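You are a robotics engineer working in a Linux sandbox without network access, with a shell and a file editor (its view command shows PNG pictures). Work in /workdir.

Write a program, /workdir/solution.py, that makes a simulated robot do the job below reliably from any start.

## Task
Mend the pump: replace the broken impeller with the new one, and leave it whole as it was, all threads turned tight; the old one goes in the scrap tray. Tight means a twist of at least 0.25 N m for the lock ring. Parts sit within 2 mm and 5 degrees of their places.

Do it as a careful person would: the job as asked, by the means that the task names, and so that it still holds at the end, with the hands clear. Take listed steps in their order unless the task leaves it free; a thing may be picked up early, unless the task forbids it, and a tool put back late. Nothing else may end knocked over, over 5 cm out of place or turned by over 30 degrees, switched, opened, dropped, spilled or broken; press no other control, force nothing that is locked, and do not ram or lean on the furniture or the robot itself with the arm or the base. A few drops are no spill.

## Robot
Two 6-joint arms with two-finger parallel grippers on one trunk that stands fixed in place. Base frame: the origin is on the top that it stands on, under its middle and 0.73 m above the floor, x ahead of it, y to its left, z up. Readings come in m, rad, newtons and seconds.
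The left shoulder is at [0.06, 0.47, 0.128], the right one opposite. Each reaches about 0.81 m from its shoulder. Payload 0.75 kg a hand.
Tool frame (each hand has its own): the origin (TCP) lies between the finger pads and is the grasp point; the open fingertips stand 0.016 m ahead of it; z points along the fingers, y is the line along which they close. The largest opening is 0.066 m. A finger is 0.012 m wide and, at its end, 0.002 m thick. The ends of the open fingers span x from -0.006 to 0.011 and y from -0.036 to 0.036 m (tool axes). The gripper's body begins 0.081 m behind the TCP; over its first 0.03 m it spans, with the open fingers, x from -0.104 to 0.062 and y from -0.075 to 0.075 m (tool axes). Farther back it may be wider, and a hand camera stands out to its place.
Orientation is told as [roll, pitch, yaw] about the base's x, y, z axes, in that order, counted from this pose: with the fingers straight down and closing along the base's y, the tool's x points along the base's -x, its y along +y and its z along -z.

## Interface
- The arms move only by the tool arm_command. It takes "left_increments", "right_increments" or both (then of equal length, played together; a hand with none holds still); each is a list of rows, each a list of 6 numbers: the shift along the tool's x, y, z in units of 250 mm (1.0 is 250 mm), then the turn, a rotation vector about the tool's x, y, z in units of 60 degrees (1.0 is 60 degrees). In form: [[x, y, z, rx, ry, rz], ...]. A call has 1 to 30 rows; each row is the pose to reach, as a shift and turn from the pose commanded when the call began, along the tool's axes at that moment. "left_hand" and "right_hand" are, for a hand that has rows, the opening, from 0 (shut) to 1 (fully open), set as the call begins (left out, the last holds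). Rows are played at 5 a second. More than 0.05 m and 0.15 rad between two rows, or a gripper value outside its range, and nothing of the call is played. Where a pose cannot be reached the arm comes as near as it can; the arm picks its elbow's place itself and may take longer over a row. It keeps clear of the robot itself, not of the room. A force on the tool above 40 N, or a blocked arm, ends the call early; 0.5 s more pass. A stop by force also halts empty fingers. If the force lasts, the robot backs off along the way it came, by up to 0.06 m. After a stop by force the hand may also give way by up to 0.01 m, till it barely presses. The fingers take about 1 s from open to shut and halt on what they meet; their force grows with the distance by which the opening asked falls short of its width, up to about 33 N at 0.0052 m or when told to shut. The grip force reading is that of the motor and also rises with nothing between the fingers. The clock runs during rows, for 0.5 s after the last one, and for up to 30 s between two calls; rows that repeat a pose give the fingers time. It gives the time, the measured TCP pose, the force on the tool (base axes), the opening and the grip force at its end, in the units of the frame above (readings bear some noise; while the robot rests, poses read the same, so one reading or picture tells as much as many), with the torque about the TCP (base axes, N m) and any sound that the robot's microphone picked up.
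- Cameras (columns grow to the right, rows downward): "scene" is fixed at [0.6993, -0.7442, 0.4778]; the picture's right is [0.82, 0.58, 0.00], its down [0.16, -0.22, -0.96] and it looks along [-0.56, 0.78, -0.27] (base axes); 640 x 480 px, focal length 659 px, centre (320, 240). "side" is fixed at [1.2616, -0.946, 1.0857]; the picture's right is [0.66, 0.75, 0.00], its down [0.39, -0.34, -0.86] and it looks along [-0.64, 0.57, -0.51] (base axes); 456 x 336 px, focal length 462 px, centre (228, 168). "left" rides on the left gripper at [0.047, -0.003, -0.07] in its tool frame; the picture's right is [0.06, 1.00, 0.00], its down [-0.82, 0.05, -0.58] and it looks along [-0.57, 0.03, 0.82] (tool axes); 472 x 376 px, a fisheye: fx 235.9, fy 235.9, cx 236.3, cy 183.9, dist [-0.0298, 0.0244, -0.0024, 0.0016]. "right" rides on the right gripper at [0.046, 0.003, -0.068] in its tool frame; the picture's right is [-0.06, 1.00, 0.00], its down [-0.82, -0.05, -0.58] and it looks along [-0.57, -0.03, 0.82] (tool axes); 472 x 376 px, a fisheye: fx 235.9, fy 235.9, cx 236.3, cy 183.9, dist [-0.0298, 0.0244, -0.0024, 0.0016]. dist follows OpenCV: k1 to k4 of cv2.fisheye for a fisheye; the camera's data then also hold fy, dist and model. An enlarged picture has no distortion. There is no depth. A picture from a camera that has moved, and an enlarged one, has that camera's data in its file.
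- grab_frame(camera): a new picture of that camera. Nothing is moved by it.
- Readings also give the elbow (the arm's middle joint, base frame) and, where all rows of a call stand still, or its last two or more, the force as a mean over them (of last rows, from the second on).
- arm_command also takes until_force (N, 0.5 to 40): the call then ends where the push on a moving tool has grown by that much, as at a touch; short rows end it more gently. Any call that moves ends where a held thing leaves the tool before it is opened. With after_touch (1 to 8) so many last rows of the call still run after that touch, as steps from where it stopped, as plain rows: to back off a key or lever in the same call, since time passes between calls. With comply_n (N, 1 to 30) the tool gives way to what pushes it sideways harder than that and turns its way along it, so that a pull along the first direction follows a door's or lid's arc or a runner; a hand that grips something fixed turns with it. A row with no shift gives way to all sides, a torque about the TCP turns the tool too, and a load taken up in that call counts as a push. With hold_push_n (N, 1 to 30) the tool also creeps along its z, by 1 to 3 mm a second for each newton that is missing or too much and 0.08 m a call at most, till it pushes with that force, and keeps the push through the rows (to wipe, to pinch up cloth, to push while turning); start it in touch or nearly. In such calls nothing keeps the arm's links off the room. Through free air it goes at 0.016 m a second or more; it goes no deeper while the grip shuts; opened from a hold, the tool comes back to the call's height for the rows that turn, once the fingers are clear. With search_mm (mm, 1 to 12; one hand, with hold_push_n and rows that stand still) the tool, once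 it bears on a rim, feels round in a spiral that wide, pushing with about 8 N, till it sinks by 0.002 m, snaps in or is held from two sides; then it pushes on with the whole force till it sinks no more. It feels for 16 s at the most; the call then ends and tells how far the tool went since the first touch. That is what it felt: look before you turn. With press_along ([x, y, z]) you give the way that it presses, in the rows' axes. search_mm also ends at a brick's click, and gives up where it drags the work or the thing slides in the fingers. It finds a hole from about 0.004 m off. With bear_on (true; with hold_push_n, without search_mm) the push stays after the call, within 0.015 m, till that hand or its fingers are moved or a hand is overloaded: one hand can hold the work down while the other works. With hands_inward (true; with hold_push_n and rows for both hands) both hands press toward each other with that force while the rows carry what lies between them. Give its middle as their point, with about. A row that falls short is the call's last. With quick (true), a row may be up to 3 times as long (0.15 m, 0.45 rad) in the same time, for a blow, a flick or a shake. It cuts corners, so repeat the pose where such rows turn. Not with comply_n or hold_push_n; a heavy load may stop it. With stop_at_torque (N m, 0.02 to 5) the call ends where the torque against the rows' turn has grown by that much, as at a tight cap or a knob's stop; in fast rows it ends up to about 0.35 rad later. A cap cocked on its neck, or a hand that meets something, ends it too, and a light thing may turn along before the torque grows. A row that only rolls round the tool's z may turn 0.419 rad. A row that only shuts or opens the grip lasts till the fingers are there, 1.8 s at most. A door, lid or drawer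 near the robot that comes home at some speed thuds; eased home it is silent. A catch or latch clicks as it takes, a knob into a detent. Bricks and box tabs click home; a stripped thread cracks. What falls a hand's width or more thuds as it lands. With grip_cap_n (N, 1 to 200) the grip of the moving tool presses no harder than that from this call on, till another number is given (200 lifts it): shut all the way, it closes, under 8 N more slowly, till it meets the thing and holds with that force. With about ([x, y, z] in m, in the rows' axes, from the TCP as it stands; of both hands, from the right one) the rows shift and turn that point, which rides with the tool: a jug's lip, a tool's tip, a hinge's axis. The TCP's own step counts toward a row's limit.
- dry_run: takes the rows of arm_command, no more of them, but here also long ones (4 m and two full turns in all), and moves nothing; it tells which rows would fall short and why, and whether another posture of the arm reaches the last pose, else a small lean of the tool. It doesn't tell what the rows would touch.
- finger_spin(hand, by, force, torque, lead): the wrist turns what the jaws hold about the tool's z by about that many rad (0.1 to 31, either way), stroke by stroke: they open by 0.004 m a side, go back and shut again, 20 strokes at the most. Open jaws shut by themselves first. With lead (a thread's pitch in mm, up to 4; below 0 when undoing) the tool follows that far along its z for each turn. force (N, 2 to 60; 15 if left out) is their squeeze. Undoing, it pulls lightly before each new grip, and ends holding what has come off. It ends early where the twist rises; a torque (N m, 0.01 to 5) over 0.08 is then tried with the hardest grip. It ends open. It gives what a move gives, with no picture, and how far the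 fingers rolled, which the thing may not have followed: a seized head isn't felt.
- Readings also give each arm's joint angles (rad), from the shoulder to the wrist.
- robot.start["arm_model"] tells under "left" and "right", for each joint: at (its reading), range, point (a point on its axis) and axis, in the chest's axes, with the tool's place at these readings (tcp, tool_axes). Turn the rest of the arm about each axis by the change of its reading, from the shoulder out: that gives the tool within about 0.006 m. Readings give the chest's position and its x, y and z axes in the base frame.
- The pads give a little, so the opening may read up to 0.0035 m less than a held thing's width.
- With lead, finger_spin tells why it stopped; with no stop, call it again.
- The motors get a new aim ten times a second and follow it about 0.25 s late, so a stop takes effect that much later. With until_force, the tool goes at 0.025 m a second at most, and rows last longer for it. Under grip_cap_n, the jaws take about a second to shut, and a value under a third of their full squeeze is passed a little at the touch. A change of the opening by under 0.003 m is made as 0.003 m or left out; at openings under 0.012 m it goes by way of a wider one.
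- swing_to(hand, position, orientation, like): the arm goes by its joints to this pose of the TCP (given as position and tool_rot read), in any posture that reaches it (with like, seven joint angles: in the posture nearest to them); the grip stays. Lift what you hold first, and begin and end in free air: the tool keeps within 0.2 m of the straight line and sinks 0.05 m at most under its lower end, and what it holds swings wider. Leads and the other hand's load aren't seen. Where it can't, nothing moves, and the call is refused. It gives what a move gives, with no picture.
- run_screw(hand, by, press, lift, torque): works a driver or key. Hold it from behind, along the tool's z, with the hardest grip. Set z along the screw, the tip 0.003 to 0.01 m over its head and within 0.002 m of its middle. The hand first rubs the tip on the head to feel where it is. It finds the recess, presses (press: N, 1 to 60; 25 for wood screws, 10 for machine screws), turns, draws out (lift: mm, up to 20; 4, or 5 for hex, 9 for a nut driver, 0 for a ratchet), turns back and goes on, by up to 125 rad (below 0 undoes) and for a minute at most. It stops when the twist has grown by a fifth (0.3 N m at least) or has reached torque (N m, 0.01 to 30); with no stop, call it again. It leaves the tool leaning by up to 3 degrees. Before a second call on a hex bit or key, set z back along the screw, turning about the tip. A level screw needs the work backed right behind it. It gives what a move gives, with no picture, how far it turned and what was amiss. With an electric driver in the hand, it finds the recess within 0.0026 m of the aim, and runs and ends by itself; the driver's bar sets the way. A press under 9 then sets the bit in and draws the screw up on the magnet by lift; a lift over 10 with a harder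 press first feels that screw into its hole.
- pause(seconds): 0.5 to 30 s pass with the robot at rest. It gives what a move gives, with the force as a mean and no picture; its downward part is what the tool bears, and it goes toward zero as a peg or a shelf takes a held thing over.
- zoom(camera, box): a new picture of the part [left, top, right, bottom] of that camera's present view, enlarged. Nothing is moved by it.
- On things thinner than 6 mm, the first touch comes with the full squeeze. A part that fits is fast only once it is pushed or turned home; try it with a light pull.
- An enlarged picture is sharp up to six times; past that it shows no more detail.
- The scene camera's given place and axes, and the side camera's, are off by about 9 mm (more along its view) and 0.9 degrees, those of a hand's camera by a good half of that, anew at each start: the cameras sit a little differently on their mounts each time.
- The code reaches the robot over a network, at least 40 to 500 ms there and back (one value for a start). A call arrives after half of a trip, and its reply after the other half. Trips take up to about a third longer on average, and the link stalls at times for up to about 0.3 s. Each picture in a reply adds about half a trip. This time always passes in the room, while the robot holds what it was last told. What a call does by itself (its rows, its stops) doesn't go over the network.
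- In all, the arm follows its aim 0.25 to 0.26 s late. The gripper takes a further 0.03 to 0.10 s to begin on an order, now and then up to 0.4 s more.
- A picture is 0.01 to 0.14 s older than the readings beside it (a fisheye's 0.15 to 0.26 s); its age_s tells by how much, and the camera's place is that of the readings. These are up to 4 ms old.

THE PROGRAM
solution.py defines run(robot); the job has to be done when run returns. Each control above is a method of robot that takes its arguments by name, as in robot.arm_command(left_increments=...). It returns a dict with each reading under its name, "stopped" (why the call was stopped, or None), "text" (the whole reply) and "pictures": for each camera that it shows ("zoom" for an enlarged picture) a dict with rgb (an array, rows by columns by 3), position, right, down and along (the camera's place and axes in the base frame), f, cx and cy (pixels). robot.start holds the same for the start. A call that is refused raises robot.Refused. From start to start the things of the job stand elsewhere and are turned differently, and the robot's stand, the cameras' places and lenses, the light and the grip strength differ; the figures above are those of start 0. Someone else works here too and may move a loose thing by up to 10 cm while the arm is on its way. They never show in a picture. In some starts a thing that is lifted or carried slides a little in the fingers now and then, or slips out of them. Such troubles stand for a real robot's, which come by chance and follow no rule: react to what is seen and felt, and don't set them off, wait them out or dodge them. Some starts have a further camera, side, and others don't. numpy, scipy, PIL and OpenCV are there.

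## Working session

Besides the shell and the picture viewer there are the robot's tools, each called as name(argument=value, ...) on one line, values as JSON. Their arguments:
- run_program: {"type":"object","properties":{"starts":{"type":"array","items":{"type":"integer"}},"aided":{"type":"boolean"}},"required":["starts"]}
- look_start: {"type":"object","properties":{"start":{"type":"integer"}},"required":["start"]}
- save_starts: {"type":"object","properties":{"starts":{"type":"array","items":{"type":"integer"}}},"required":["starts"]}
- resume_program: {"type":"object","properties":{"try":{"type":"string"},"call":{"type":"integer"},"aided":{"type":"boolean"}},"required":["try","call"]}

Start 0 reads:
t: 0.0
left_position: [0.3425, 0.3102, 0.2751]
left_tool_rot: [0.005, 0.009, 0.0]
left_force: [0.7, -0.5, 0.2]
left_moment: [0.0, -0.01, -0.02]
left_width: 0.066
left_grip_force: 0.1
left_joint angles: [0.515, -0.099, 0.0, 1.529, 0.0, 1.723, 0.513]
left_elbow: [0.0861, 0.4552, 0.432]
right_position: [0.3006, -0.4698, 0.3258]
right_tool_rot: [-0.002, 0.009, 0.003]
right_force: [0.3, -0.9, 0.7]
right_moment: [0.01, 0.05, -0.01]
right_width: 0.066
right_grip_force: 0.0
right_joint angles: [0.002, -0.335, 0.0, 1.585, -0.002, 1.901, -0.003]
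right_elbow: [0.018, -0.47, 0.431]
chest position: [-0.0, 0.0, 0.128]
chest axes: [[1.0, 0.0, 0.0], [0.0, 1.0, 0.0], [0.0, 0.0, 1.0]]
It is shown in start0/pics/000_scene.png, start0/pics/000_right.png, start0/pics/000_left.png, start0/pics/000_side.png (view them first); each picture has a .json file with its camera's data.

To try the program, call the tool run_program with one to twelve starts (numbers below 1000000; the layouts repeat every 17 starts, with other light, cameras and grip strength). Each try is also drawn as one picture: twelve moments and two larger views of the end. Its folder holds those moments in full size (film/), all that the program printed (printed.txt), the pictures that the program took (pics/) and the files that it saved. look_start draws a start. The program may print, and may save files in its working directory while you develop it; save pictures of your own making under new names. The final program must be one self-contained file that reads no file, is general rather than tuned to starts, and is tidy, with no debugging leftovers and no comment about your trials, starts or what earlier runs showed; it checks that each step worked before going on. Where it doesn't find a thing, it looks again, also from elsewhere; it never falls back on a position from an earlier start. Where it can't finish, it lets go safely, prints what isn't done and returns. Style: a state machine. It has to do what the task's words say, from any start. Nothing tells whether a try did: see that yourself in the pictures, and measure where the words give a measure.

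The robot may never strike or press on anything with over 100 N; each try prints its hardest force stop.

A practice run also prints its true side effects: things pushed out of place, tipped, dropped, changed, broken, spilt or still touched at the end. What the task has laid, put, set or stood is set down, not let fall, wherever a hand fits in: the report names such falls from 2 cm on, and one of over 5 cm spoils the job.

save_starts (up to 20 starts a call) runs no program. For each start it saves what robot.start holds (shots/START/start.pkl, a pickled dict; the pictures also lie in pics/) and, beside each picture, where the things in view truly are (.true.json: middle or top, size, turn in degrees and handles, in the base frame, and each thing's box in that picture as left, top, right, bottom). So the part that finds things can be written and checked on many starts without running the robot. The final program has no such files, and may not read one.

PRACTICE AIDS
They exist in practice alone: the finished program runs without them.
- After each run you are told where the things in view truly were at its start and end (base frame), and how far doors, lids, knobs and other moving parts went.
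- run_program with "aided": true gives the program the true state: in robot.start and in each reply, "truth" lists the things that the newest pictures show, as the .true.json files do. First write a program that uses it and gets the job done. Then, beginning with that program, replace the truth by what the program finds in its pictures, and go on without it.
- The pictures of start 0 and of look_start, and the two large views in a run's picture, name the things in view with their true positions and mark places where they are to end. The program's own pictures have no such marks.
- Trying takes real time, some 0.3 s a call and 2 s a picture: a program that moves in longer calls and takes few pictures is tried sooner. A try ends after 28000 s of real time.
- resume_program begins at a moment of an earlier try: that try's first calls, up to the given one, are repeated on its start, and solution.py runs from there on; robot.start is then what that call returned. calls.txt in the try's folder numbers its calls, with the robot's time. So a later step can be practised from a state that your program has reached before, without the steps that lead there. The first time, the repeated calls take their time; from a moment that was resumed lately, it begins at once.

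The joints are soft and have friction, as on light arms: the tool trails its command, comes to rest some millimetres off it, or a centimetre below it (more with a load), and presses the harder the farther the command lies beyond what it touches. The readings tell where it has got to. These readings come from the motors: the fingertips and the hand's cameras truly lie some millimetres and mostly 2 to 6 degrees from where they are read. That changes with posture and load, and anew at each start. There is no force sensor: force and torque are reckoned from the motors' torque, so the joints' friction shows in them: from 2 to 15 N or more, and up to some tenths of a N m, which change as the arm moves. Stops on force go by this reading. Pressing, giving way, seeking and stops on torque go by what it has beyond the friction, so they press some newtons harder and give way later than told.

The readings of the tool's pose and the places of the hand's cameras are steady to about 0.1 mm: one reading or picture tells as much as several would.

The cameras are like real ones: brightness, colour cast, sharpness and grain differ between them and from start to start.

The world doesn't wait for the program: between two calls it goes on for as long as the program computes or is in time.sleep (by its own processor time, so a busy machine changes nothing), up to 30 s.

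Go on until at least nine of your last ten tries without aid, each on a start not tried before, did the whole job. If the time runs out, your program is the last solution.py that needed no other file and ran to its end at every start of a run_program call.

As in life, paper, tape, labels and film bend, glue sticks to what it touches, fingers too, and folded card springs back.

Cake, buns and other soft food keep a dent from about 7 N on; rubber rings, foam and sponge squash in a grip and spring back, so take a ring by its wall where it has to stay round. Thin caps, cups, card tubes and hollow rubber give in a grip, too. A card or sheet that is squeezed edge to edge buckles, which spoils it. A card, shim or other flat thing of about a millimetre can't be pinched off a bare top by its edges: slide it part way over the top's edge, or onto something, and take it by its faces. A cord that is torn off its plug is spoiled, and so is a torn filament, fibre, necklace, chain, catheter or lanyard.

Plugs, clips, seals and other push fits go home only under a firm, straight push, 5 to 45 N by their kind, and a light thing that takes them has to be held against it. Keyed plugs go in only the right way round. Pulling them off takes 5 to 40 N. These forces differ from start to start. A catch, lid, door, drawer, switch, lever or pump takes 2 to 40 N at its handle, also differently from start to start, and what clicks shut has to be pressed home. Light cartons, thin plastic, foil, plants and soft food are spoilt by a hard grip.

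```bash
cd /workdir; ls -laR . | head -50; cat start0/pics/*.json; nproc; free -g; python3 -c "import cv2, scipy, numpy; print(cv2.__version__, scipy.__version__, numpy.__version__)"
```

```text
.:
total 16
drwxr-xr-x  4 agent agent 4096 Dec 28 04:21 .
drwxr-xr-x 22 root  root  4096 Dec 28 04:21 ..
drwxr-xr-x  2 agent agent 4096 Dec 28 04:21 pics
drwxr-xr-x  3 agent agent 4096 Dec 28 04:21 start0

./pics:
total 8
drwxr-xr-x 2 agent agent 4096 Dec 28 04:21 .
drwxr-xr-x 4 agent agent 4096 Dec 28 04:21 ..

./start0:
total 12
drwxr-xr-x 3 agent agent 4096 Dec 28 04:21 .
drwxr-xr-x 4 agent agent 4096 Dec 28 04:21 ..
drwxr-xr-x 2 agent agent 4096 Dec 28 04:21 pics

./start0/pics:
total 1244
drwxr-xr-x 2 agent agent   4096 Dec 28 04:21 .
drwxr-xr-x 3 agent agent   4096 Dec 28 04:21 ..
-rw-r--r-- 1 agent agent    273 Jan  1  1970 000_left.json
-rw-r--r-- 1 agent agent 235843 Jan  1  1970 000_left.png
-rw-r--r-- 1 agent agent    278 Jan  1  1970 000_right.json
-rw-r--r-- 1 agent agent 241141 Jan  1  1970 000_right.png
-rw-r--r-- 1 agent agent    198 Jan  1  1970 000_scene.json
-rw-r--r-- 1 agent agent 537527 Jan  1  1970 000_scene.png
-rw-r--r-- 1 agent agent    197 Jan  1  1970 000_side.json
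-rw-r--r-- 1 agent agent 225710 Jan  1  1970 000_side.png
{"position": [0.2953, 0.3072, 0.3456], "right": [-0.0604, 0.9982, 0.0038], "down": [0.8216, 0.0476, 0.568], "along": [0.5668, 0.0374, -0.823], "f": 235.9, "cx": 236.3, "cy": 183.9, "fy": 235.9, "dist": [-0.0298, 0.0244, -0.0024, 0.0016], "model": "fisheye", "age_s": 0.171}{"position": [0.2553, -0.4675, 0.3948], "right": [0.0557, 0.9984, -0.0033], "down": [0.8217, -0.0439, 0.5682], "along": [0.5672, -0.0344, -0.8229], "f": 235.9, "cx": 236.3, "cy": 183.9, "fy": 235.9, "dist": [-0.0298, 0.0244, -0.0024, 0.0016], "model": "fisheye", "age_s": 0.187}{"position": [0.6993, -0.7442, 0.4778], "right": [0.8154, 0.5789, 0.0], "down": [0.1574, -0.2217, -0.9623], "along": [-0.5571, 0.7847, -0.2719], "f": 659.4, "cx": 320.0, "cy": 240.0, "age_s": 0.038}{"position": [1.2616, -0.946, 1.0857], "right": [0.6595, 0.7517, 0.0], "down": [0.3868, -0.3393, -0.8575], "along": [-0.6446, 0.5655, -0.5145], "f": 461.6, "cx": 228.0, "cy": 168.0, "age_s": 0.039}2
               total        used        free      shared  buff/cache   available
Mem:               3           0           3           0           0           3
Swap:              0           0           0
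4.12.0 1.16.1 2.3.5
```

View /workdir/start0/pics/000_scene.png

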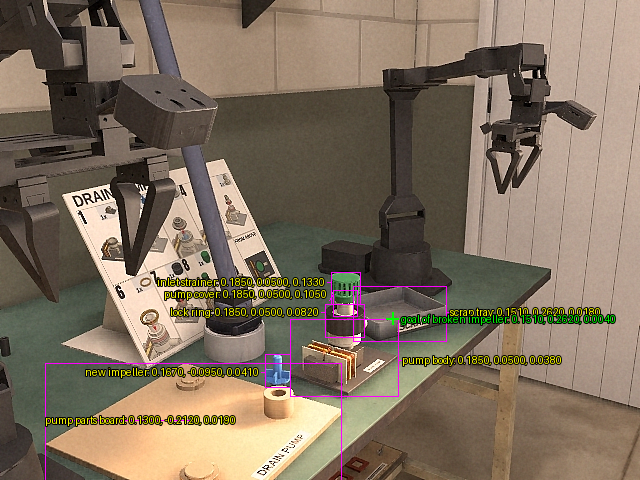

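View /workdir/start0/pics/000_right.png

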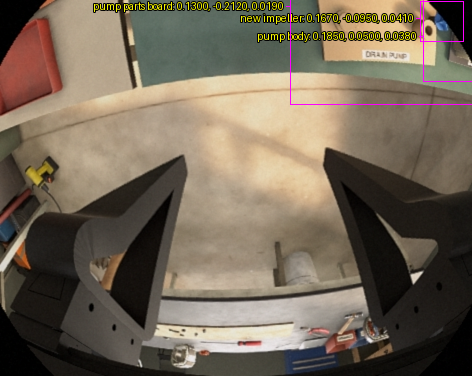

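View /workdir/start0/pics/000_left.png

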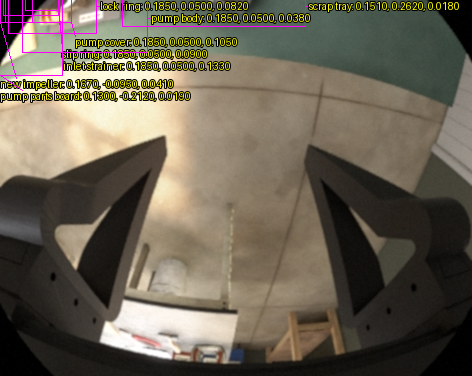

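View /workdir/start0/pics/000_side.png

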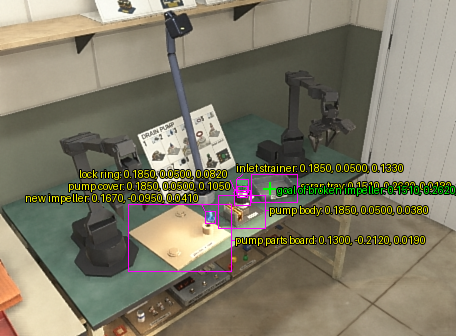

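save_starts(starts=[0,1,2,3,4,5,6,7,8,9,10,11,12,13,14,15,16])

```text
shots/0: start.pkl, pics/000_scene.true.json, pics/000_right.true.json, pics/000_left.true.json, pics/000_side.true.json
shots/1: start.pkl, pics/000_scene.true.json, pics/000_right.true.json, pics/000_left.true.json, pics/000_side.true.json
shots/2: start.pkl, pics/000_scene.true.json, pics/000_right.true.json, pics/000_left.true.json, pics/000_side.true.json
shots/3: start.pkl, pics/000_scene.true.json, pics/000_right.true.json, pics/000_left.true.json, pics/000_side.true.json
shots/4: start.pkl, pics/000_scene.true.json, pics/000_right.true.json, pics/000_left.true.json, pics/000_side.true.json
shots/5: start.pkl, pics/000_scene.true.json, pics/000_right.true.json, pics/000_left.true.json, pics/000_side.true.json
shots/6: start.pkl, pics/000_scene.true.json, pics/000_right.true.json, pics/000_left.true.json, pics/000_side.true.json
shots/7: start.pkl, pics/000_scene.true.json, pics/000_right.true.json, pics/000_left.true.json, pics/000_side.true.json
shots/8: start.pkl, pics/000_scene.true.json, pics/000_right.true.json, pics/000_left.true.json, pics/000_side.true.json
shots/9: start.pkl, pics/000_scene.true.json, pics/000_right.true.json, pics/000_left.true.json, pics/000_side.true.json
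shots/10: start.pkl, pics/000_scene.true.json, pics/000_right.true.json, pics/000_left.true.json, pics/000_side.true.json
shots/11: start.pkl, pics/000_scene.true.json, pics/000_right.true.json, pics/000_left.true.json, pics/000_side.true.json
shots/12: start.pkl, pics/000_scene.true.json, pics/000_right.true.json, pics/000_left.true.json, pics/000_side.true.json
shots/13: start.pkl, pics/000_scene.true.json, pics/000_right.true.json, pics/000_left.true.json, pics/000_side.true.json
shots/14: start.pkl, pics/000_scene.true.json, pics/000_right.true.json, pics/000_left.true.json, pics/000_side.true.json
shots/15: start.pkl, pics/000_scene.true.json, pics/000_right.true.json, pics/000_left.true.json, pics/000_side.true.json
shots/16: start.pkl, pics/000_scene.true.json, pics/000_right.true.json, pics/000_left.true.json, pics/000_side.true.json
```

```bash
cd /workdir; ls shots shots/0 shots/0/pics; cat shots/0/pics/*scene.true.json
```

```text
shots:
0
1
10
11
12
13
14
15
16
2
3
4
5
6
7
8
9

shots/0:
pics
start.pkl

shots/0/pics:
000_left.json
000_left.png
000_left.true.json
000_right.json
000_right.png
000_right.true.json
000_scene.json
000_scene.png
000_scene.true.json
000_side.json
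000_side.png
000_side.true.json
{"time_s": 0.0, "things": [{"name": "new impeller", "centre": [0.167, -0.095, 0.041], "size": [0.036, 0.036, 0.064], "yaw": 113.0, "tilt": 0, "foot_top_z": [0.009, 0.073], "box": [265, 354, 290, 387]}, {"name": "pump cover", "centre": [0.185, 0.05, 0.105], "size": [0.05, 0.05, 0.042], "yaw": 90.0, "tilt": 0, "foot_top_z": [0.084, 0.126], "box": [333, 290, 357, 316]}, {"name": "slip ring", "centre": [0.185, 0.05, 0.09], "size": [0.05, 0.049, 0.005], "yaw": 90.0, "tilt": 0, "foot_top_z": [0.088, 0.093]}, {"name": "lock ring", "centre": [0.185, 0.05, 0.082], "size": [0.06, 0.06, 0.03], "yaw": 90.0, "tilt": 0, "foot_top_z": [0.067, 0.097], "box": [325, 304, 364, 337]}, {"name": "inlet strainer", "centre": [0.185, 0.05, 0.133], "size": [0.044, 0.044, 0.038], "yaw": 90.0, "tilt": 0, "foot_top_z": [0.114, 0.152], "box": [331, 272, 360, 304]}, {"name": "scrap tray", "top": [0.151, 0.262, 0.004], "size": [0.15, 0.12], "yaw": 66.0}, {"name": "scrap tray", "centre": [0.151, 0.262, 0.018], "size": [0.16, 0.13, 0.035], "yaw": 66.0, "tilt": 0, "foot_top_z": [0.0, 0.035], "box": [353, 286, 446, 341]}, {"name": "pump body", "centre": [0.185, 0.05, 0.038], "size": [0.15, 0.11, 0.075], "yaw": 90.0, "tilt": 0, "foot_top_z": [0.0, 0.075], "box": [290, 319, 398, 396]}, {"name": "pump parts board", "centre": [0.13, -0.212, 0.019], "size": [0.26, 0.28, 0.038], "yaw": 95.0, "tilt": 0, "foot_top_z": [0.0, 0.038], "box": [45, 363, 341, 480]}]}
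```

```bash
cd /workdir; python3 -c "
import pickle, json
s=pickle.load(open('shots/0/start.pkl','rb'))
for k,v in s.items():
    if k=='pictures':
        for c,p in v.items(): print(c,{a:(b.shape if a=='rgb' else b) for a,b in p.items()})
    else: print(k,repr(v))
for i in range(17):
    print('---',i)
    seen=set()
    for c in ['scene','side','left','right']:
        try: t=json.load(open(f'shots/{i}/pics/000_{c}.true.json'))
        except: continue
        for th in t['things']:
            if (th['name'],'top' in th) in seen: continue
            seen.add((th['name'],'top' in th))
            print('  ',th['name'],th.get('centre',th.get('top')),th['size'],th['yaw'],th.get('handles',''))
"
```

```text
stopped None
text 't: 0.0\nleft_position: [0.3425, 0.3102, 0.2751]\nleft_tool_rot: [0.005, 0.009, 0.0]\nleft_force: [0.7, -0.5, 0.2]\nleft_moment: [0.0, -0.01, -0.02]\nleft_width: 0.066\nleft_grip_force: 0.1\nleft_joint angles: [0.515, -0.099, 0.0, 1.529, 0.0, 1.723, 0.513]\nleft_elbow: [0.0861, 0.4552, 0.432]\nright_position: [0.3006, -0.4698, 0.3258]\nright_tool_rot: [-0.002, 0.009, 0.003]\nright_force: [0.3, -0.9, 0.7]\nright_moment: [0.01, 0.05, -0.01]\nright_width: 0.066\nright_grip_force: 0.0\nright_joint angles: [0.002, -0.335, 0.0, 1.585, -0.002, 1.901, -0.003]\nright_elbow: [0.018, -0.47, 0.431]\nchest position: [-0.0, 0.0, 0.128]\nchest axes: [[1.0, 0.0, 0.0], [0.0, 1.0, 0.0], [0.0, 0.0, 1.0]]'
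t 0.0
left_position [0.3425, 0.3102, 0.2751]
left_tool_rot [0.005, 0.009, 0.0]
left_force [0.7, -0.5, 0.2]
left_moment [0.0, -0.01, -0.02]
left_width 0.066
left_grip_force 0.1
left_joint angles [0.515, -0.099, 0.0, 1.529, 0.0, 1.723, 0.513]
left_elbow [0.0861, 0.4552, 0.432]
right_position [0.3006, -0.4698, 0.3258]
right_tool_rot [-0.002, 0.009, 0.003]
right_force [0.3, -0.9, 0.7]
right_moment [0.01, 0.05, -0.01]
right_width 0.066
right_grip_force 0.0
right_joint angles [0.002, -0.335, 0.0, 1.585, -0.002, 1.901, -0.003]
right_elbow [0.018, -0.47, 0.431]
chest position [-0.0, 0.0, 0.128]
chest axes [[1.0, 0.0, 0.0], [0.0, 1.0, 0.0], [0.0, 0.0, 1.0]]
scene {'position': array([ 0.6993, -0.7442,  0.4778]), 'right': array([0.8154, 0.5789, 0.    ]), 'down': array([ 0.1574, -0.2217, -0.9623]), 'along': array([-0.5571,  0.7847, -0.2719]), 'f': 659.4, 'cx': 320.0, 'cy': 240.0, 'age_s': 0.038, 'rgb': (480, 640, 3)}
right {'position': array([ 0.2553, -0.4675,  0.3948]), 'right': array([ 0.0557,  0.9984, -0.0033]), 'down': array([ 0.8217, -0.0439,  0.5682]), 'along': array([ 0.5672, -0.0344, -0.8229]), 'f': 235.9, 'cx': 236.3, 'cy': 183.9, 'fy': 235.9, 'dist': array([-0.0298,  0.0244, -0.0024,  0.0016]), 'model': 'fisheye', 'age_s': 0.187, 'rgb': (376, 472, 3)}
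left {'position': array([0.2953, 0.3072, 0.3456]), 'right': array([-0.0604,  0.9982,  0.0038]), 'down': array([0.8216, 0.0476, 0.568 ]), 'along': array([ 0.5668,  0.0374, -0.823 ]), 'f': 235.9, 'cx': 236.3, 'cy': 183.9, 'fy': 235.9, 'dist': array([-0.0298,  0.0244, -0.0024,  0.0016]), 'model': 'fisheye', 'age_s': 0.171, 'rgb': (376, 472, 3)}
side {'position': array([ 1.2616, -0.946 ,  1.0857]), 'right': array([0.6595, 0.7517, 0.    ]), 'down': array([ 0.3868, -0.3393, -0.8575]), 'along': array([-0.6446,  0.5655, -0.5145]), 'f': 461.6, 'cx': 228.0, 'cy': 168.0, 'age_s': 0.039, 'rgb': (336, 456, 3)}
arm_model {'left': {'at': [0.5147, -0.09948, 0.00017, 1.52943, 0.00035, 1.72212, 0.51382], 'range': [[-3.05433, 3.05433], [-1.81514, 1.22173], [0.0, 0.0], [0.03491, 3.10669], [-3.05433, 3.05433], [-1.8326, 2.19911], [-3.05433, 3.05433]], 'point': [[0.06, 0.47, -0.048], [0.06, 0.47, 0.0], [0.06, 0.47, 0.0], [0.0857, 0.4555, 0.3045], [0.258, 0.358, 0.3325], [0.3442, 0.3093, 0.3466], [0.3432, 0.3098, 0.2418]], 'axis': [[0.0, 0.0, -1.0], [0.4923, 0.8705, 0.0], [0.0, 0.0, 0.0], [0.4923, 0.8705, 0.0], [-0.8618, 0.4874, -0.1404], [0.4923, 0.8704, -0.0003], [0.0093, -0.0049, 0.9999]], 'slides': [False, False, False, False, False, False, False], 'tcp': [0.3424, 0.3102, 0.1469], 'tool_axes': [[-1.0, 0.0001, 0.0085], [0.0001, 1.0, 0.0049], [-0.0085, 0.0049, -1.0]]}, 'right': {'at': [0.00122, -0.33475, 0.0, 1.58458, -0.00122, 1.90066, -0.00332], 'range': [[-3.05433, 3.05433], [-1.81514, 1.22173], [0.0, 0.0], [0.03491, 3.10669], [-3.05433, 3.05433], [-1.8326, 2.19911], [-3.05433, 3.05433]], 'point': [[0.06, -0.47, -0.048], [0.06, -0.47, 0.0], [0.06, -0.47, 0.0], [0.0177, -0.47, 0.3029], [0.2075, -0.4698, 0.366], [0.3024, -0.4697, 0.3976], [0.3014, -0.4698, 0.2928]], 'axis': [[0.0, 0.0, 1.0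], [-0.0011, 1.0, 0.0], [0.0, 0.0, 0.0], [-0.0011, 1.0, 0.0], [0.949, 0.0011, 0.3154], [-0.0007, 1.0, -0.0012], [-0.0089, -0.0012, -1.0]], 'slides': [False, False, False, False, False, False, False], 'tcp': [0.3007, -0.47, 0.1978], 'tool_axes': [[-1.0, -0.0032, 0.0081], [-0.0032, 1.0, -0.0012], [-0.0081, -0.0012, -1.0]]}}
--- 0
   new impeller [0.167, -0.095, 0.041] [0.036, 0.036, 0.064] 113.0 
   pump cover [0.185, 0.05, 0.105] [0.05, 0.05, 0.042] 90.0 
   slip ring [0.185, 0.05, 0.09] [0.05, 0.049, 0.005] 90.0 
   lock ring [0.185, 0.05, 0.082] [0.06, 0.06, 0.03] 90.0 
   inlet strainer [0.185, 0.05, 0.133] [0.044, 0.044, 0.038] 90.0 
   scrap tray [0.151, 0.262, 0.004] [0.15, 0.12] 66.0 
   scrap tray [0.151, 0.262, 0.018] [0.16, 0.13, 0.035] 66.0 
   pump body [0.185, 0.05, 0.038] [0.15, 0.11, 0.075] 90.0 
   pump parts board [0.13, -0.212, 0.019] [0.26, 0.28, 0.038] 95.0 
--- 1
   new impeller [0.213, -0.203, 0.041] [0.036, 0.036, 0.064] -171.0 
   pump cover [0.185, 0.0, 0.105] [0.05, 0.05, 0.042] 90.0 
   slip ring [0.185, 0.0, 0.09] [0.05, 0.049, 0.005] 90.0 
   lock ring [0.185, 0.0, 0.082] [0.06, 0.06, 0.03] 90.0 
   inlet strainer [0.185, 0.0, 0.133] [0.044, 0.044, 0.038] 90.0 
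   scrap tray [0.175, 0.294, 0.004] [0.15, 0.12] 90.0 
   scrap tray [0.175, 0.294, 0.018] [0.16, 0.13, 0.035] 90.0 
   pump body [0.185, 0.0, 0.038] [0.15, 0.11, 0.075] 90.0 
--- 2
   new impeller [0.066, -0.156, 0.041] [0.036, 0.036, 0.064] 103.0 
   pump cover [0.185, 0.05, 0.105] [0.05, 0.05, 0.042] 90.0 
   lock ring [0.185, 0.05, 0.082] [0.06, 0.06, 0.03] 90.0 
   inlet strainer [0.185, 0.05, 0.133] [0.044, 0.044, 0.038] 90.0 
   scrap tray [0.111, 0.255, 0.004] [0.15, 0.12] 114.0 
   scrap tray [0.111, 0.255, 0.018] [0.16, 0.13, 0.035] 114.0 
   pump body [0.185, 0.05, 0.038] [0.15, 0.11, 0.075] 90.0 
--- 3
   new impeller [0.111, -0.175, 0.041] [0.036, 0.036, 0.064] -3.0 
   pump cover [0.135, 0.0, 0.105] [0.05, 0.05, 0.042] 90.0 
   slip ring [0.135, 0.0, 0.09] [0.05, 0.049, 0.005] 90.0 
   lock ring [0.135, 0.0, 0.082] [0.06, 0.06, 0.03] 90.0 
   inlet strainer [0.135, 0.0, 0.133] [0.044, 0.044, 0.038] 90.0 
   scrap tray [0.032, 0.176, 0.004] [0.15, 0.12] 86.0 
   pump body [0.135, 0.0, 0.038] [0.15, 0.11, 0.075] 90.0 
   pump parts board [0.082, -0.232, 0.019] [0.26, 0.28, 0.038] 92.0 
   scrap tray [0.032, 0.176, 0.018] [0.16, 0.13, 0.035] 86.0 
--- 4
   new impeller [0.141, -0.158, 0.041] [0.036, 0.036, 0.064] -161.0 
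   pump cover [0.185, 0.05, 0.105] [0.05, 0.05, 0.042] 90.0 
   slip ring [0.185, 0.05, 0.09] [0.05, 0.049, 0.005] 90.0 
   lock ring [0.185, 0.05, 0.082] [0.06, 0.06, 0.03] 90.0 
   inlet strainer [0.185, 0.05, 0.133] [0.044, 0.044, 0.038] 90.0 
   scrap tray [0.184, 0.298, 0.004] [0.15, 0.12] 108.0 
   pump body [0.185, 0.05, 0.038] [0.15, 0.11, 0.075] 90.0 
   scrap tray [0.184, 0.298, 0.018] [0.16, 0.13, 0.035] 108.0 
   pump parts board [0.097, -0.222, 0.019] [0.26, 0.28, 0.038] 81.0 
--- 5
   new impeller [0.288, -0.037, 0.018] [0.036, 0.036, 0.064] -45.0 
   pump cover [0.185, 0.05, 0.105] [0.05, 0.05, 0.042] 90.0 
   slip ring [0.185, 0.05, 0.09] [0.05, 0.049, 0.005] 90.0 
   lock ring [0.185, 0.05, 0.082] [0.06, 0.06, 0.03] 90.0 
   inlet strainer [0.185, 0.05, 0.133] [0.044, 0.044, 0.038] 90.0 
   scrap tray [0.131, 0.282, 0.004] [0.15, 0.12] 102.0 
   pump body [0.185, 0.05, 0.038] [0.15, 0.11, 0.075] 90.0 
   scrap tray [0.131, 0.282, 0.018] [0.16, 0.13, 0.035] 102.0 
   pump parts board [0.123, -0.222, 0.019] [0.26, 0.28, 0.038] 94.0 
--- 6
   new impeller [0.087, -0.183, 0.041] [0.036, 0.036, 0.064] -174.0 
   pump cover [0.185, 0.05, 0.105] [0.05, 0.05, 0.042] 90.0 
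   lock ring [0.185, 0.05, 0.082] [0.06, 0.06, 0.03] 90.0 
   inlet strainer [0.185, 0.05, 0.133] [0.044, 0.044, 0.038] 90.0 
   scrap tray [0.074, 0.264, 0.004] [0.15, 0.12] 96.0 
   scrap tray [0.074, 0.264, 0.018] [0.16, 0.13, 0.035] 96.0 
   pump body [0.185, 0.05, 0.038] [0.15, 0.11, 0.075] 90.0 
--- 7
   new impeller [0.167, -0.229, 0.041] [0.036, 0.036, 0.064] -178.0 
   pump cover [0.185, 0.05, 0.105] [0.05, 0.05, 0.042] 90.0 
   slip ring [0.185, 0.05, 0.09] [0.05, 0.049, 0.005] 90.0 
   lock ring [0.185, 0.05, 0.082] [0.06, 0.06, 0.03] 90.0 
   inlet strainer [0.185, 0.05, 0.133] [0.044, 0.044, 0.038] 90.0 
   scrap tray [0.071, 0.242, 0.004] [0.15, 0.12] 76.0 
   pump body [0.185, 0.05, 0.038] [0.15, 0.11, 0.075] 90.0 
   scrap tray [0.071, 0.242, 0.018] [0.16, 0.13, 0.035] 76.0 
   pump parts board [0.077, -0.223, 0.019] [0.26, 0.28, 0.038] 95.0 
--- 8
   new impeller [0.274, -0.194, 0.018] [0.036, 0.036, 0.064] 88.0 
   pump cover [0.185, 0.05, 0.105] [0.05, 0.05, 0.042] 90.0 
   lock ring [0.185, 0.05, 0.082] [0.06, 0.06, 0.03] 90.0 
   inlet strainer [0.185, 0.05, 0.133] [0.044, 0.044, 0.038] 90.0 
   scrap tray [0.158, 0.288, 0.004] [0.15, 0.12] 112.0 
   pump body [0.185, 0.05, 0.038] [0.15, 0.11, 0.075] 90.0 
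   scrap tray [0.158, 0.288, 0.018] [0.16, 0.13, 0.035] 112.0 
   pump parts board [0.071, -0.214, 0.019] [0.26, 0.28, 0.038] 84.0 
--- 9
   new impeller [0.21, -0.165, 0.041] [0.036, 0.036, 0.064] -73.0 
   pump cover [0.185, 0.05, 0.105] [0.05, 0.05, 0.042] 90.0 
   lock ring [0.185, 0.05, 0.082] [0.06, 0.06, 0.03] 90.0 
   inlet strainer [0.185, 0.05, 0.133] [0.044, 0.044, 0.038] 90.0 
   scrap tray [0.089, 0.238, 0.004] [0.15, 0.12] 85.0 
   pump body [0.185, 0.05, 0.038] [0.15, 0.11, 0.075] 90.0 
   scrap tray [0.089, 0.238, 0.018] [0.16, 0.13, 0.035] 85.0 
   pump parts board [0.074, -0.201, 0.019] [0.26, 0.28, 0.038] 91.0 
--- 10
   new impeller [0.162, -0.207, 0.041] [0.036, 0.036, 0.064] 111.0 
   pump cover [0.185, 0.0, 0.105] [0.05, 0.05, 0.042] 90.0 
   slip ring [0.185, 0.0, 0.09] [0.05, 0.049, 0.005] 90.0 
   lock ring [0.185, 0.0, 0.082] [0.06, 0.06, 0.03] 90.0 
   inlet strainer [0.185, 0.0, 0.133] [0.044, 0.044, 0.038] 90.0 
   scrap tray [0.148, 0.263, 0.004] [0.15, 0.12] 79.0 
   pump body [0.185, 0.0, 0.038] [0.15, 0.11, 0.075] 90.0 
   scrap tray [0.148, 0.263, 0.018] [0.16, 0.13, 0.035] 79.0 
   pump parts board [0.107, -0.233, 0.019] [0.26, 0.28, 0.038] 91.0 
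--- 11
   new impeller [0.12, -0.201, 0.041] [0.036, 0.036, 0.064] -89.0 
   pump cover [0.185, 0.05, 0.105] [0.05, 0.05, 0.042] 90.0 
   slip ring [0.185, 0.05, 0.09] [0.05, 0.049, 0.005] 90.0 
   lock ring [0.185, 0.05, 0.082] [0.06, 0.06, 0.03] 90.0 
   inlet strainer [0.185, 0.05, 0.133] [0.044, 0.044, 0.038] 90.0 
   scrap tray [0.14, 0.237, 0.004] [0.15, 0.12] 79.0 
   pump body [0.185, 0.05, 0.038] [0.15, 0.11, 0.075] 90.0 
   scrap tray [0.14, 0.237, 0.018] [0.16, 0.13, 0.035] 79.0 
   pump parts board [0.112, -0.225, 0.019] [0.26, 0.28, 0.038] 74.0 
--- 12
   new impeller [0.106, -0.208, 0.041] [0.036, 0.036, 0.064] -41.0 
   pump cover [0.135, 0.0, 0.105] [0.05, 0.05, 0.042] 90.0 
   slip ring [0.135, 0.0, 0.09] [0.05, 0.049, 0.005] 90.0 
   lock ring [0.135, 0.0, 0.082] [0.06, 0.06, 0.03] 90.0 
   inlet strainer [0.135, 0.0, 0.133] [0.044, 0.044, 0.038] 90.0 
   scrap tray [0.09, 0.206, 0.004] [0.15, 0.12] 72.0 
   pump body [0.135, 0.0, 0.038] [0.15, 0.11, 0.075] 90.0 
   pump parts board [0.084, -0.224, 0.019] [0.26, 0.28, 0.038] 91.0 
   scrap tray [0.09, 0.206, 0.018] [0.16, 0.13, 0.035] 72.0 
--- 13
   new impeller [0.123, -0.18, 0.041] [0.036, 0.036, 0.064] -160.0 
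   pump cover [0.135, 0.05, 0.105] [0.05, 0.05, 0.042] 90.0 
   slip ring [0.135, 0.05, 0.09] [0.05, 0.049, 0.005] 90.0 
   lock ring [0.135, 0.05, 0.082] [0.06, 0.06, 0.03] 90.0 
   inlet strainer [0.135, 0.05, 0.133] [0.044, 0.044, 0.038] 90.0 
   scrap tray [0.047, 0.278, 0.004] [0.15, 0.12] 89.0 
   scrap tray [0.047, 0.278, 0.018] [0.16, 0.13, 0.035] 89.0 
--- 14
   new impeller [0.207, -0.135, 0.041] [0.036, 0.036, 0.064] 95.0 
   pump cover [0.185, 0.05, 0.105] [0.05, 0.05, 0.042] 90.0 
   slip ring [0.185, 0.05, 0.09] [0.05, 0.049, 0.005] 90.0 
   lock ring [0.185, 0.05, 0.082] [0.06, 0.06, 0.03] 90.0 
   inlet strainer [0.185, 0.05, 0.133] [0.044, 0.044, 0.038] 90.0 
   scrap tray [0.083, 0.256, 0.004] [0.15, 0.12] 59.0 
   scrap tray [0.083, 0.256, 0.018] [0.16, 0.13, 0.035] 59.0 
   pump body [0.185, 0.05, 0.038] [0.15, 0.11, 0.075] 90.0 
   pump parts board [0.115, -0.22, 0.019] [0.26, 0.28, 0.038] 95.0 
--- 15
   new impeller [0.042, -0.093, 0.041] [0.036, 0.036, 0.064] 92.0 
   pump cover [0.135, 0.05, 0.105] [0.05, 0.05, 0.042] 90.0 
   lock ring [0.135, 0.05, 0.082] [0.06, 0.06, 0.03] 90.0 
   inlet strainer [0.135, 0.05, 0.133] [0.044, 0.044, 0.038] 90.0 
   scrap tray [0.024, 0.259, 0.004] [0.15, 0.12] 105.0 
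--- 16
   new impeller [0.0, -0.201, 0.041] [0.036, 0.036, 0.064] 146.0 
   pump cover [0.135, 0.05, 0.105] [0.05, 0.05, 0.042] 90.0 
   lock ring [0.135, 0.05, 0.082] [0.06, 0.06, 0.03] 90.0 
   inlet strainer [0.135, 0.05, 0.133] [0.044, 0.044, 0.038] 90.0 
   scrap tray [0.135, 0.265, 0.004] [0.15, 0.12] 108.0 
   pump body [0.135, 0.05, 0.038] [0.15, 0.11, 0.075] 90.0 
   scrap tray [0.135, 0.265, 0.018] [0.16, 0.13, 0.035] 108.0 
   pump parts board [0.012, -0.229, 0.019] [0.26, 0.28, 0.038] 92.0 
```

```bash
cd /workdir; python3 -c "
from PIL import Image
ims=[Image.open(f'shots/{i}/pics/000_scene.png') for i in range(17)]
print([i.size for i in ims])
for k in range(3):
    M=Image.new('RGB',(640*3,480*2))
    for j,im in enumerate(ims[k*6:k*6+6]): M.paste(im,((j%3)*640,(j//3)*480))
    M.save(f'/tmp/m{k}.png')
"
```

```text
[(640, 480), (640, 480), (640, 480), (640, 480), (640, 480), (640, 480), (640, 480), (640, 480), (640, 480), (640, 480), (640, 480), (640, 480), (640, 480), (640, 480), (640, 480), (640, 480), (640, 480)]
```

View /tmp/m0.png

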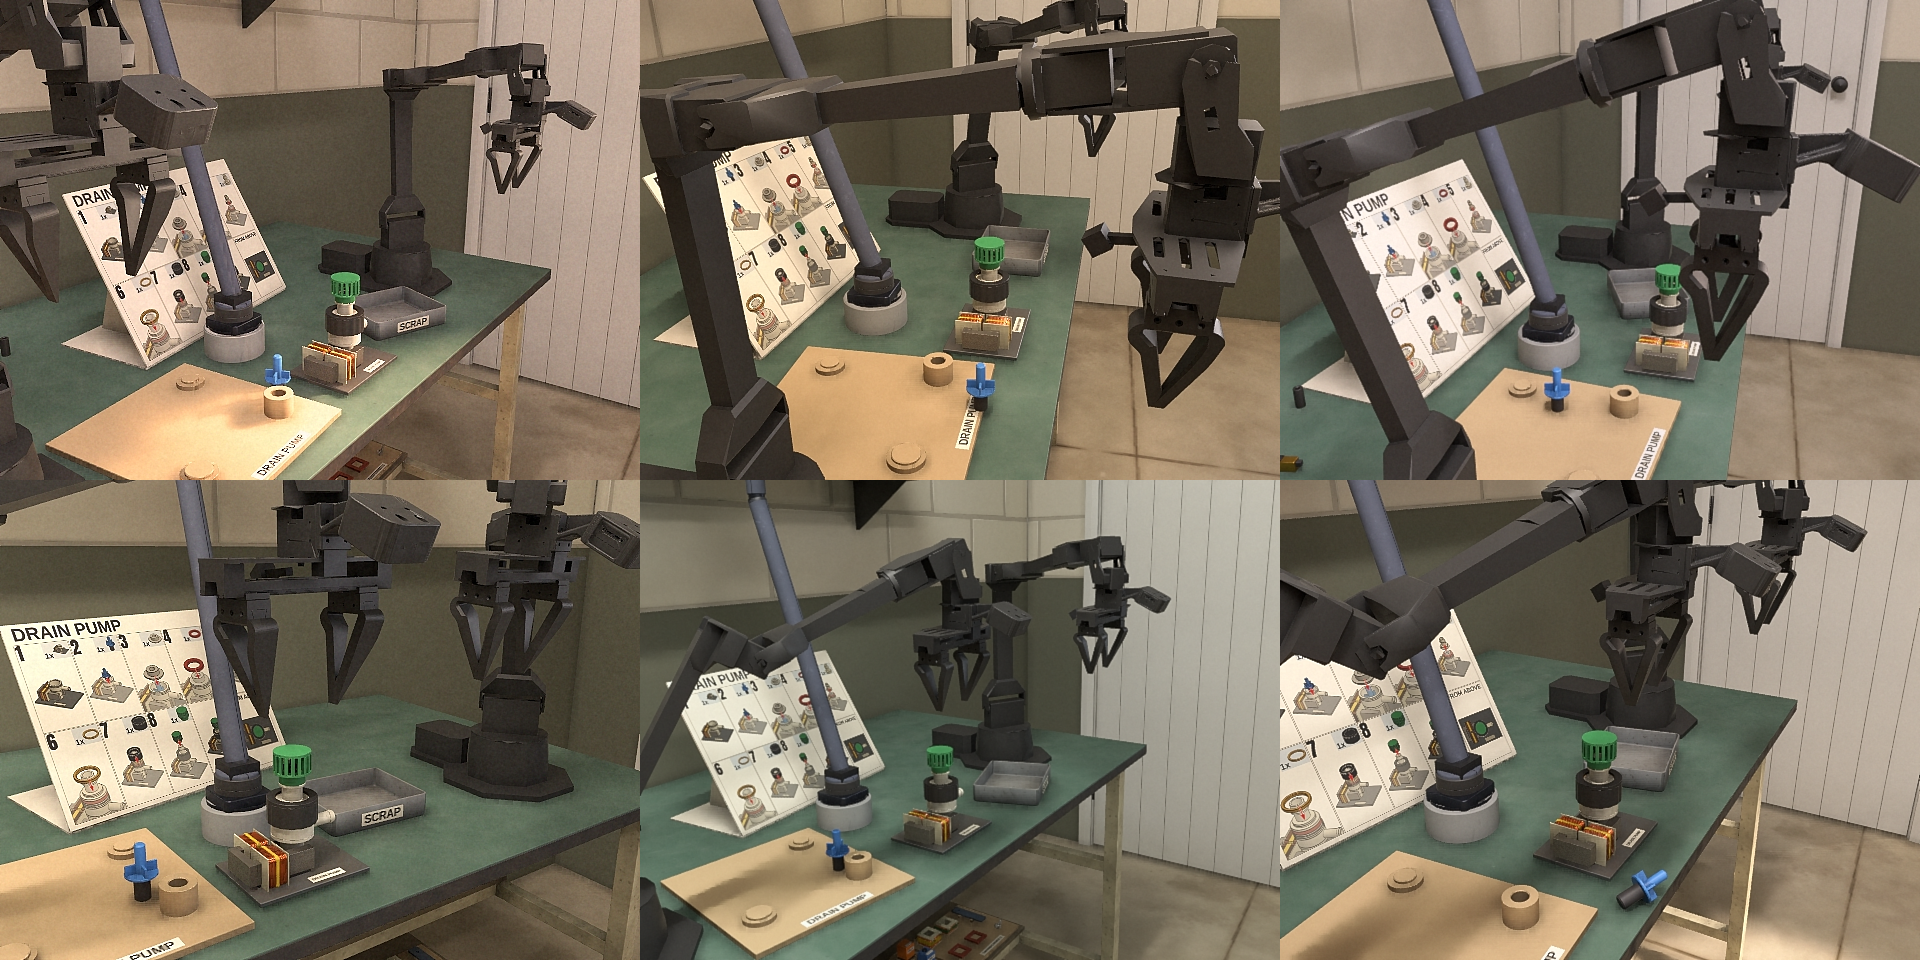

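View /tmp/m1.png

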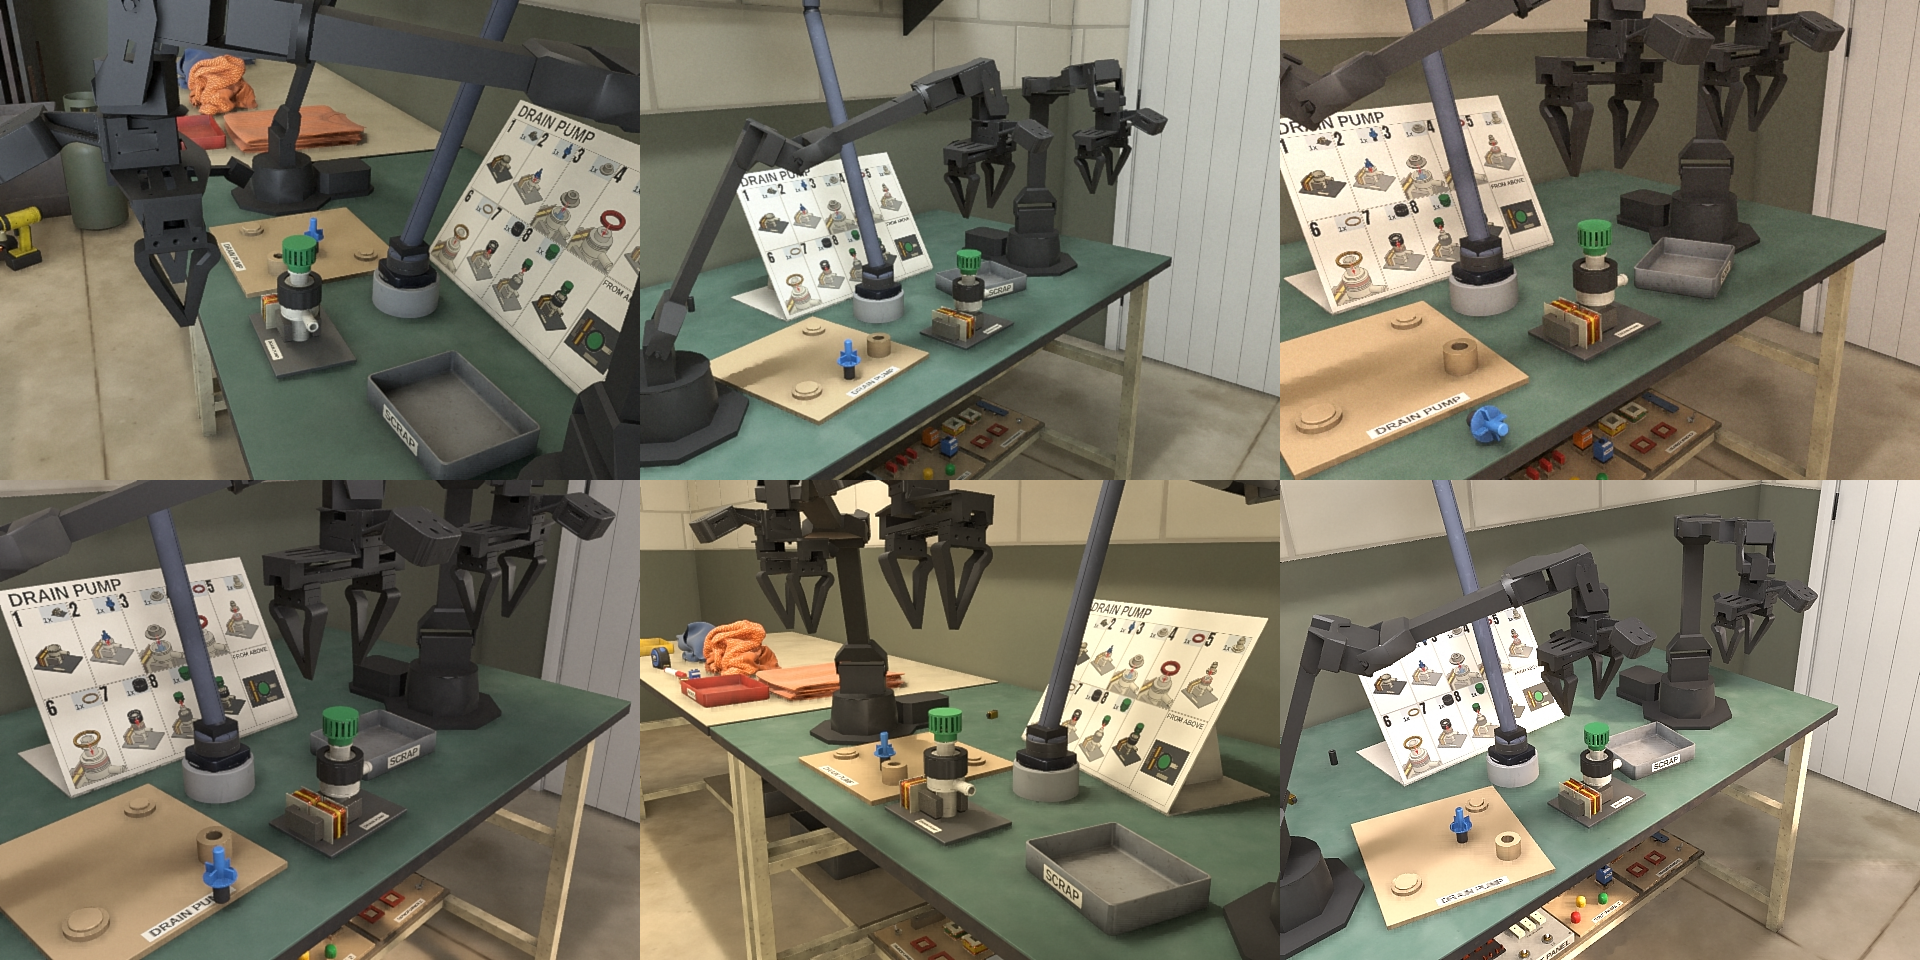

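View /tmp/m2.png

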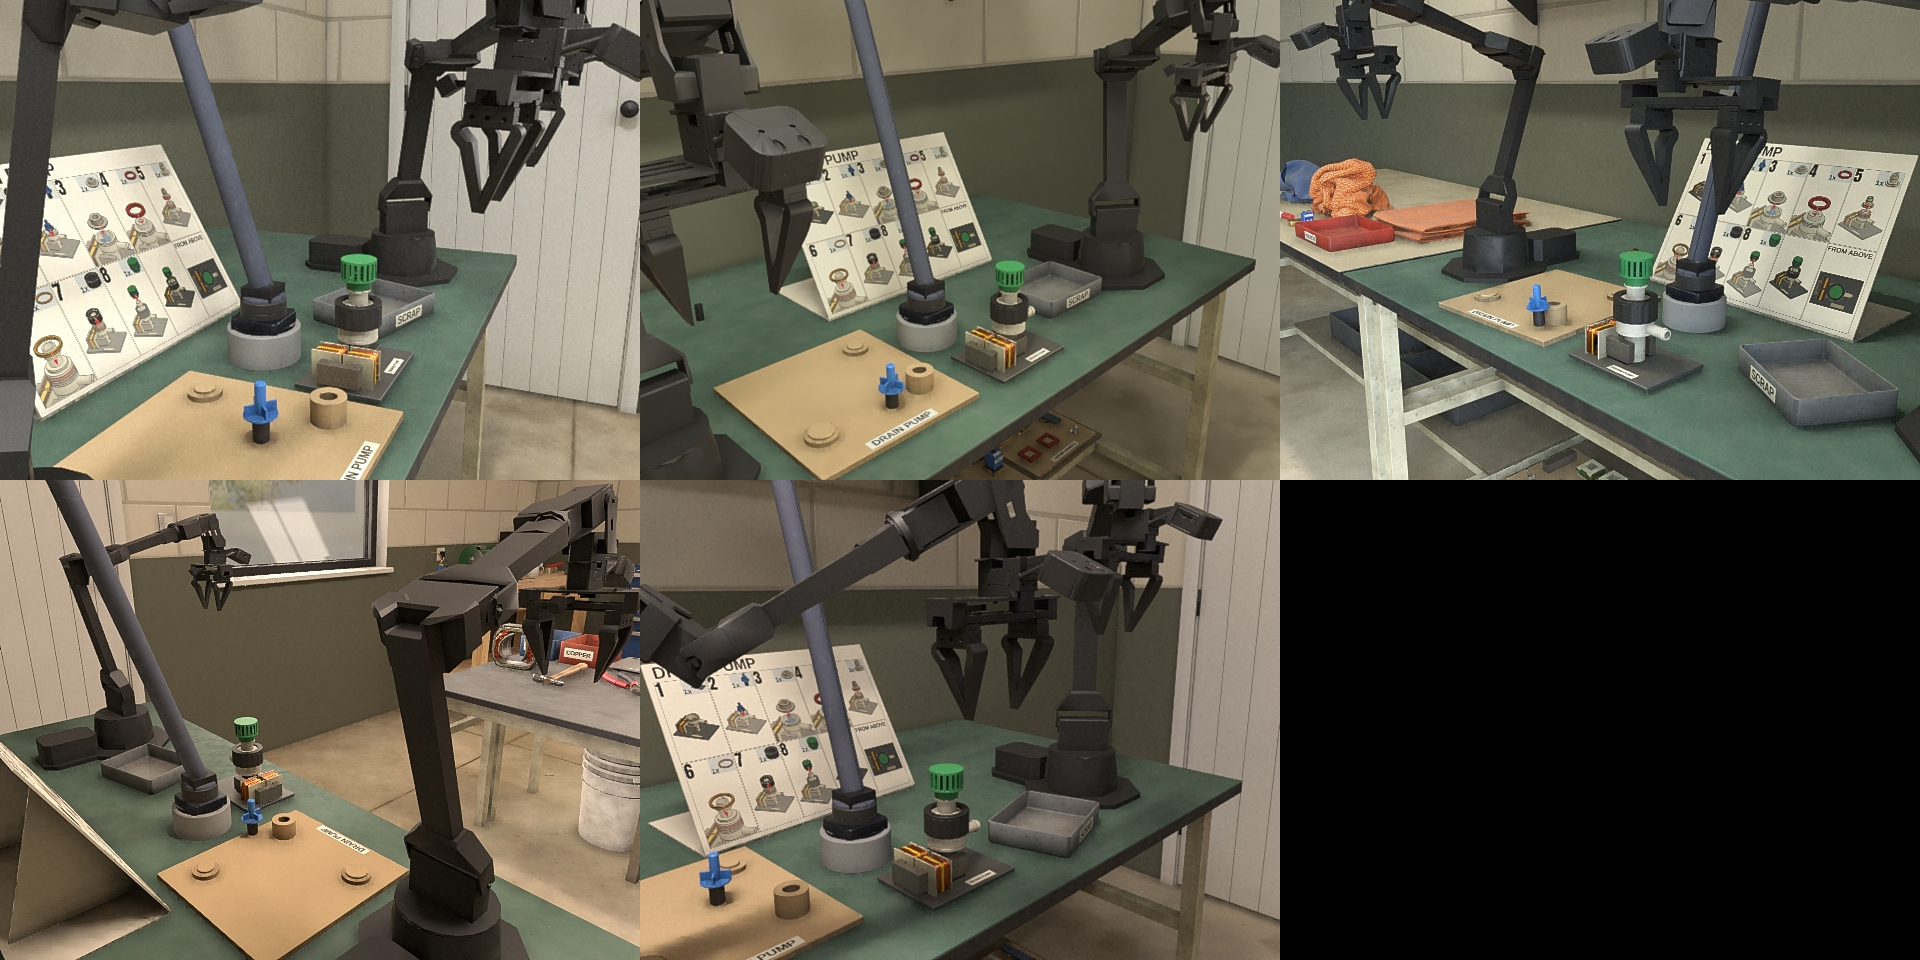

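```bash
cd /workdir; cat > solution.py <<'EOF'
def run(robot):
    import json
    print(json.dumps(robot.start.get("truth"), default=str))
    for box in ([0,120,160,240],[100,120,260,240],[30,220,190,340],[140,220,300,340],[0,110,300,360],[230,255,350,345],[210,320,350,425],[90,355,210,445], [240,255,350,420]):
        r = robot.zoom(camera="scene", box=box)
        print(r["text"], {k:(v.shape if k=='rgb' else v) for k,v in r["pictures"]["zoom"].items()})
    print([m for m in dir(robot) if not m.startswith('_')])
EOF
```

```text
(no output)
```

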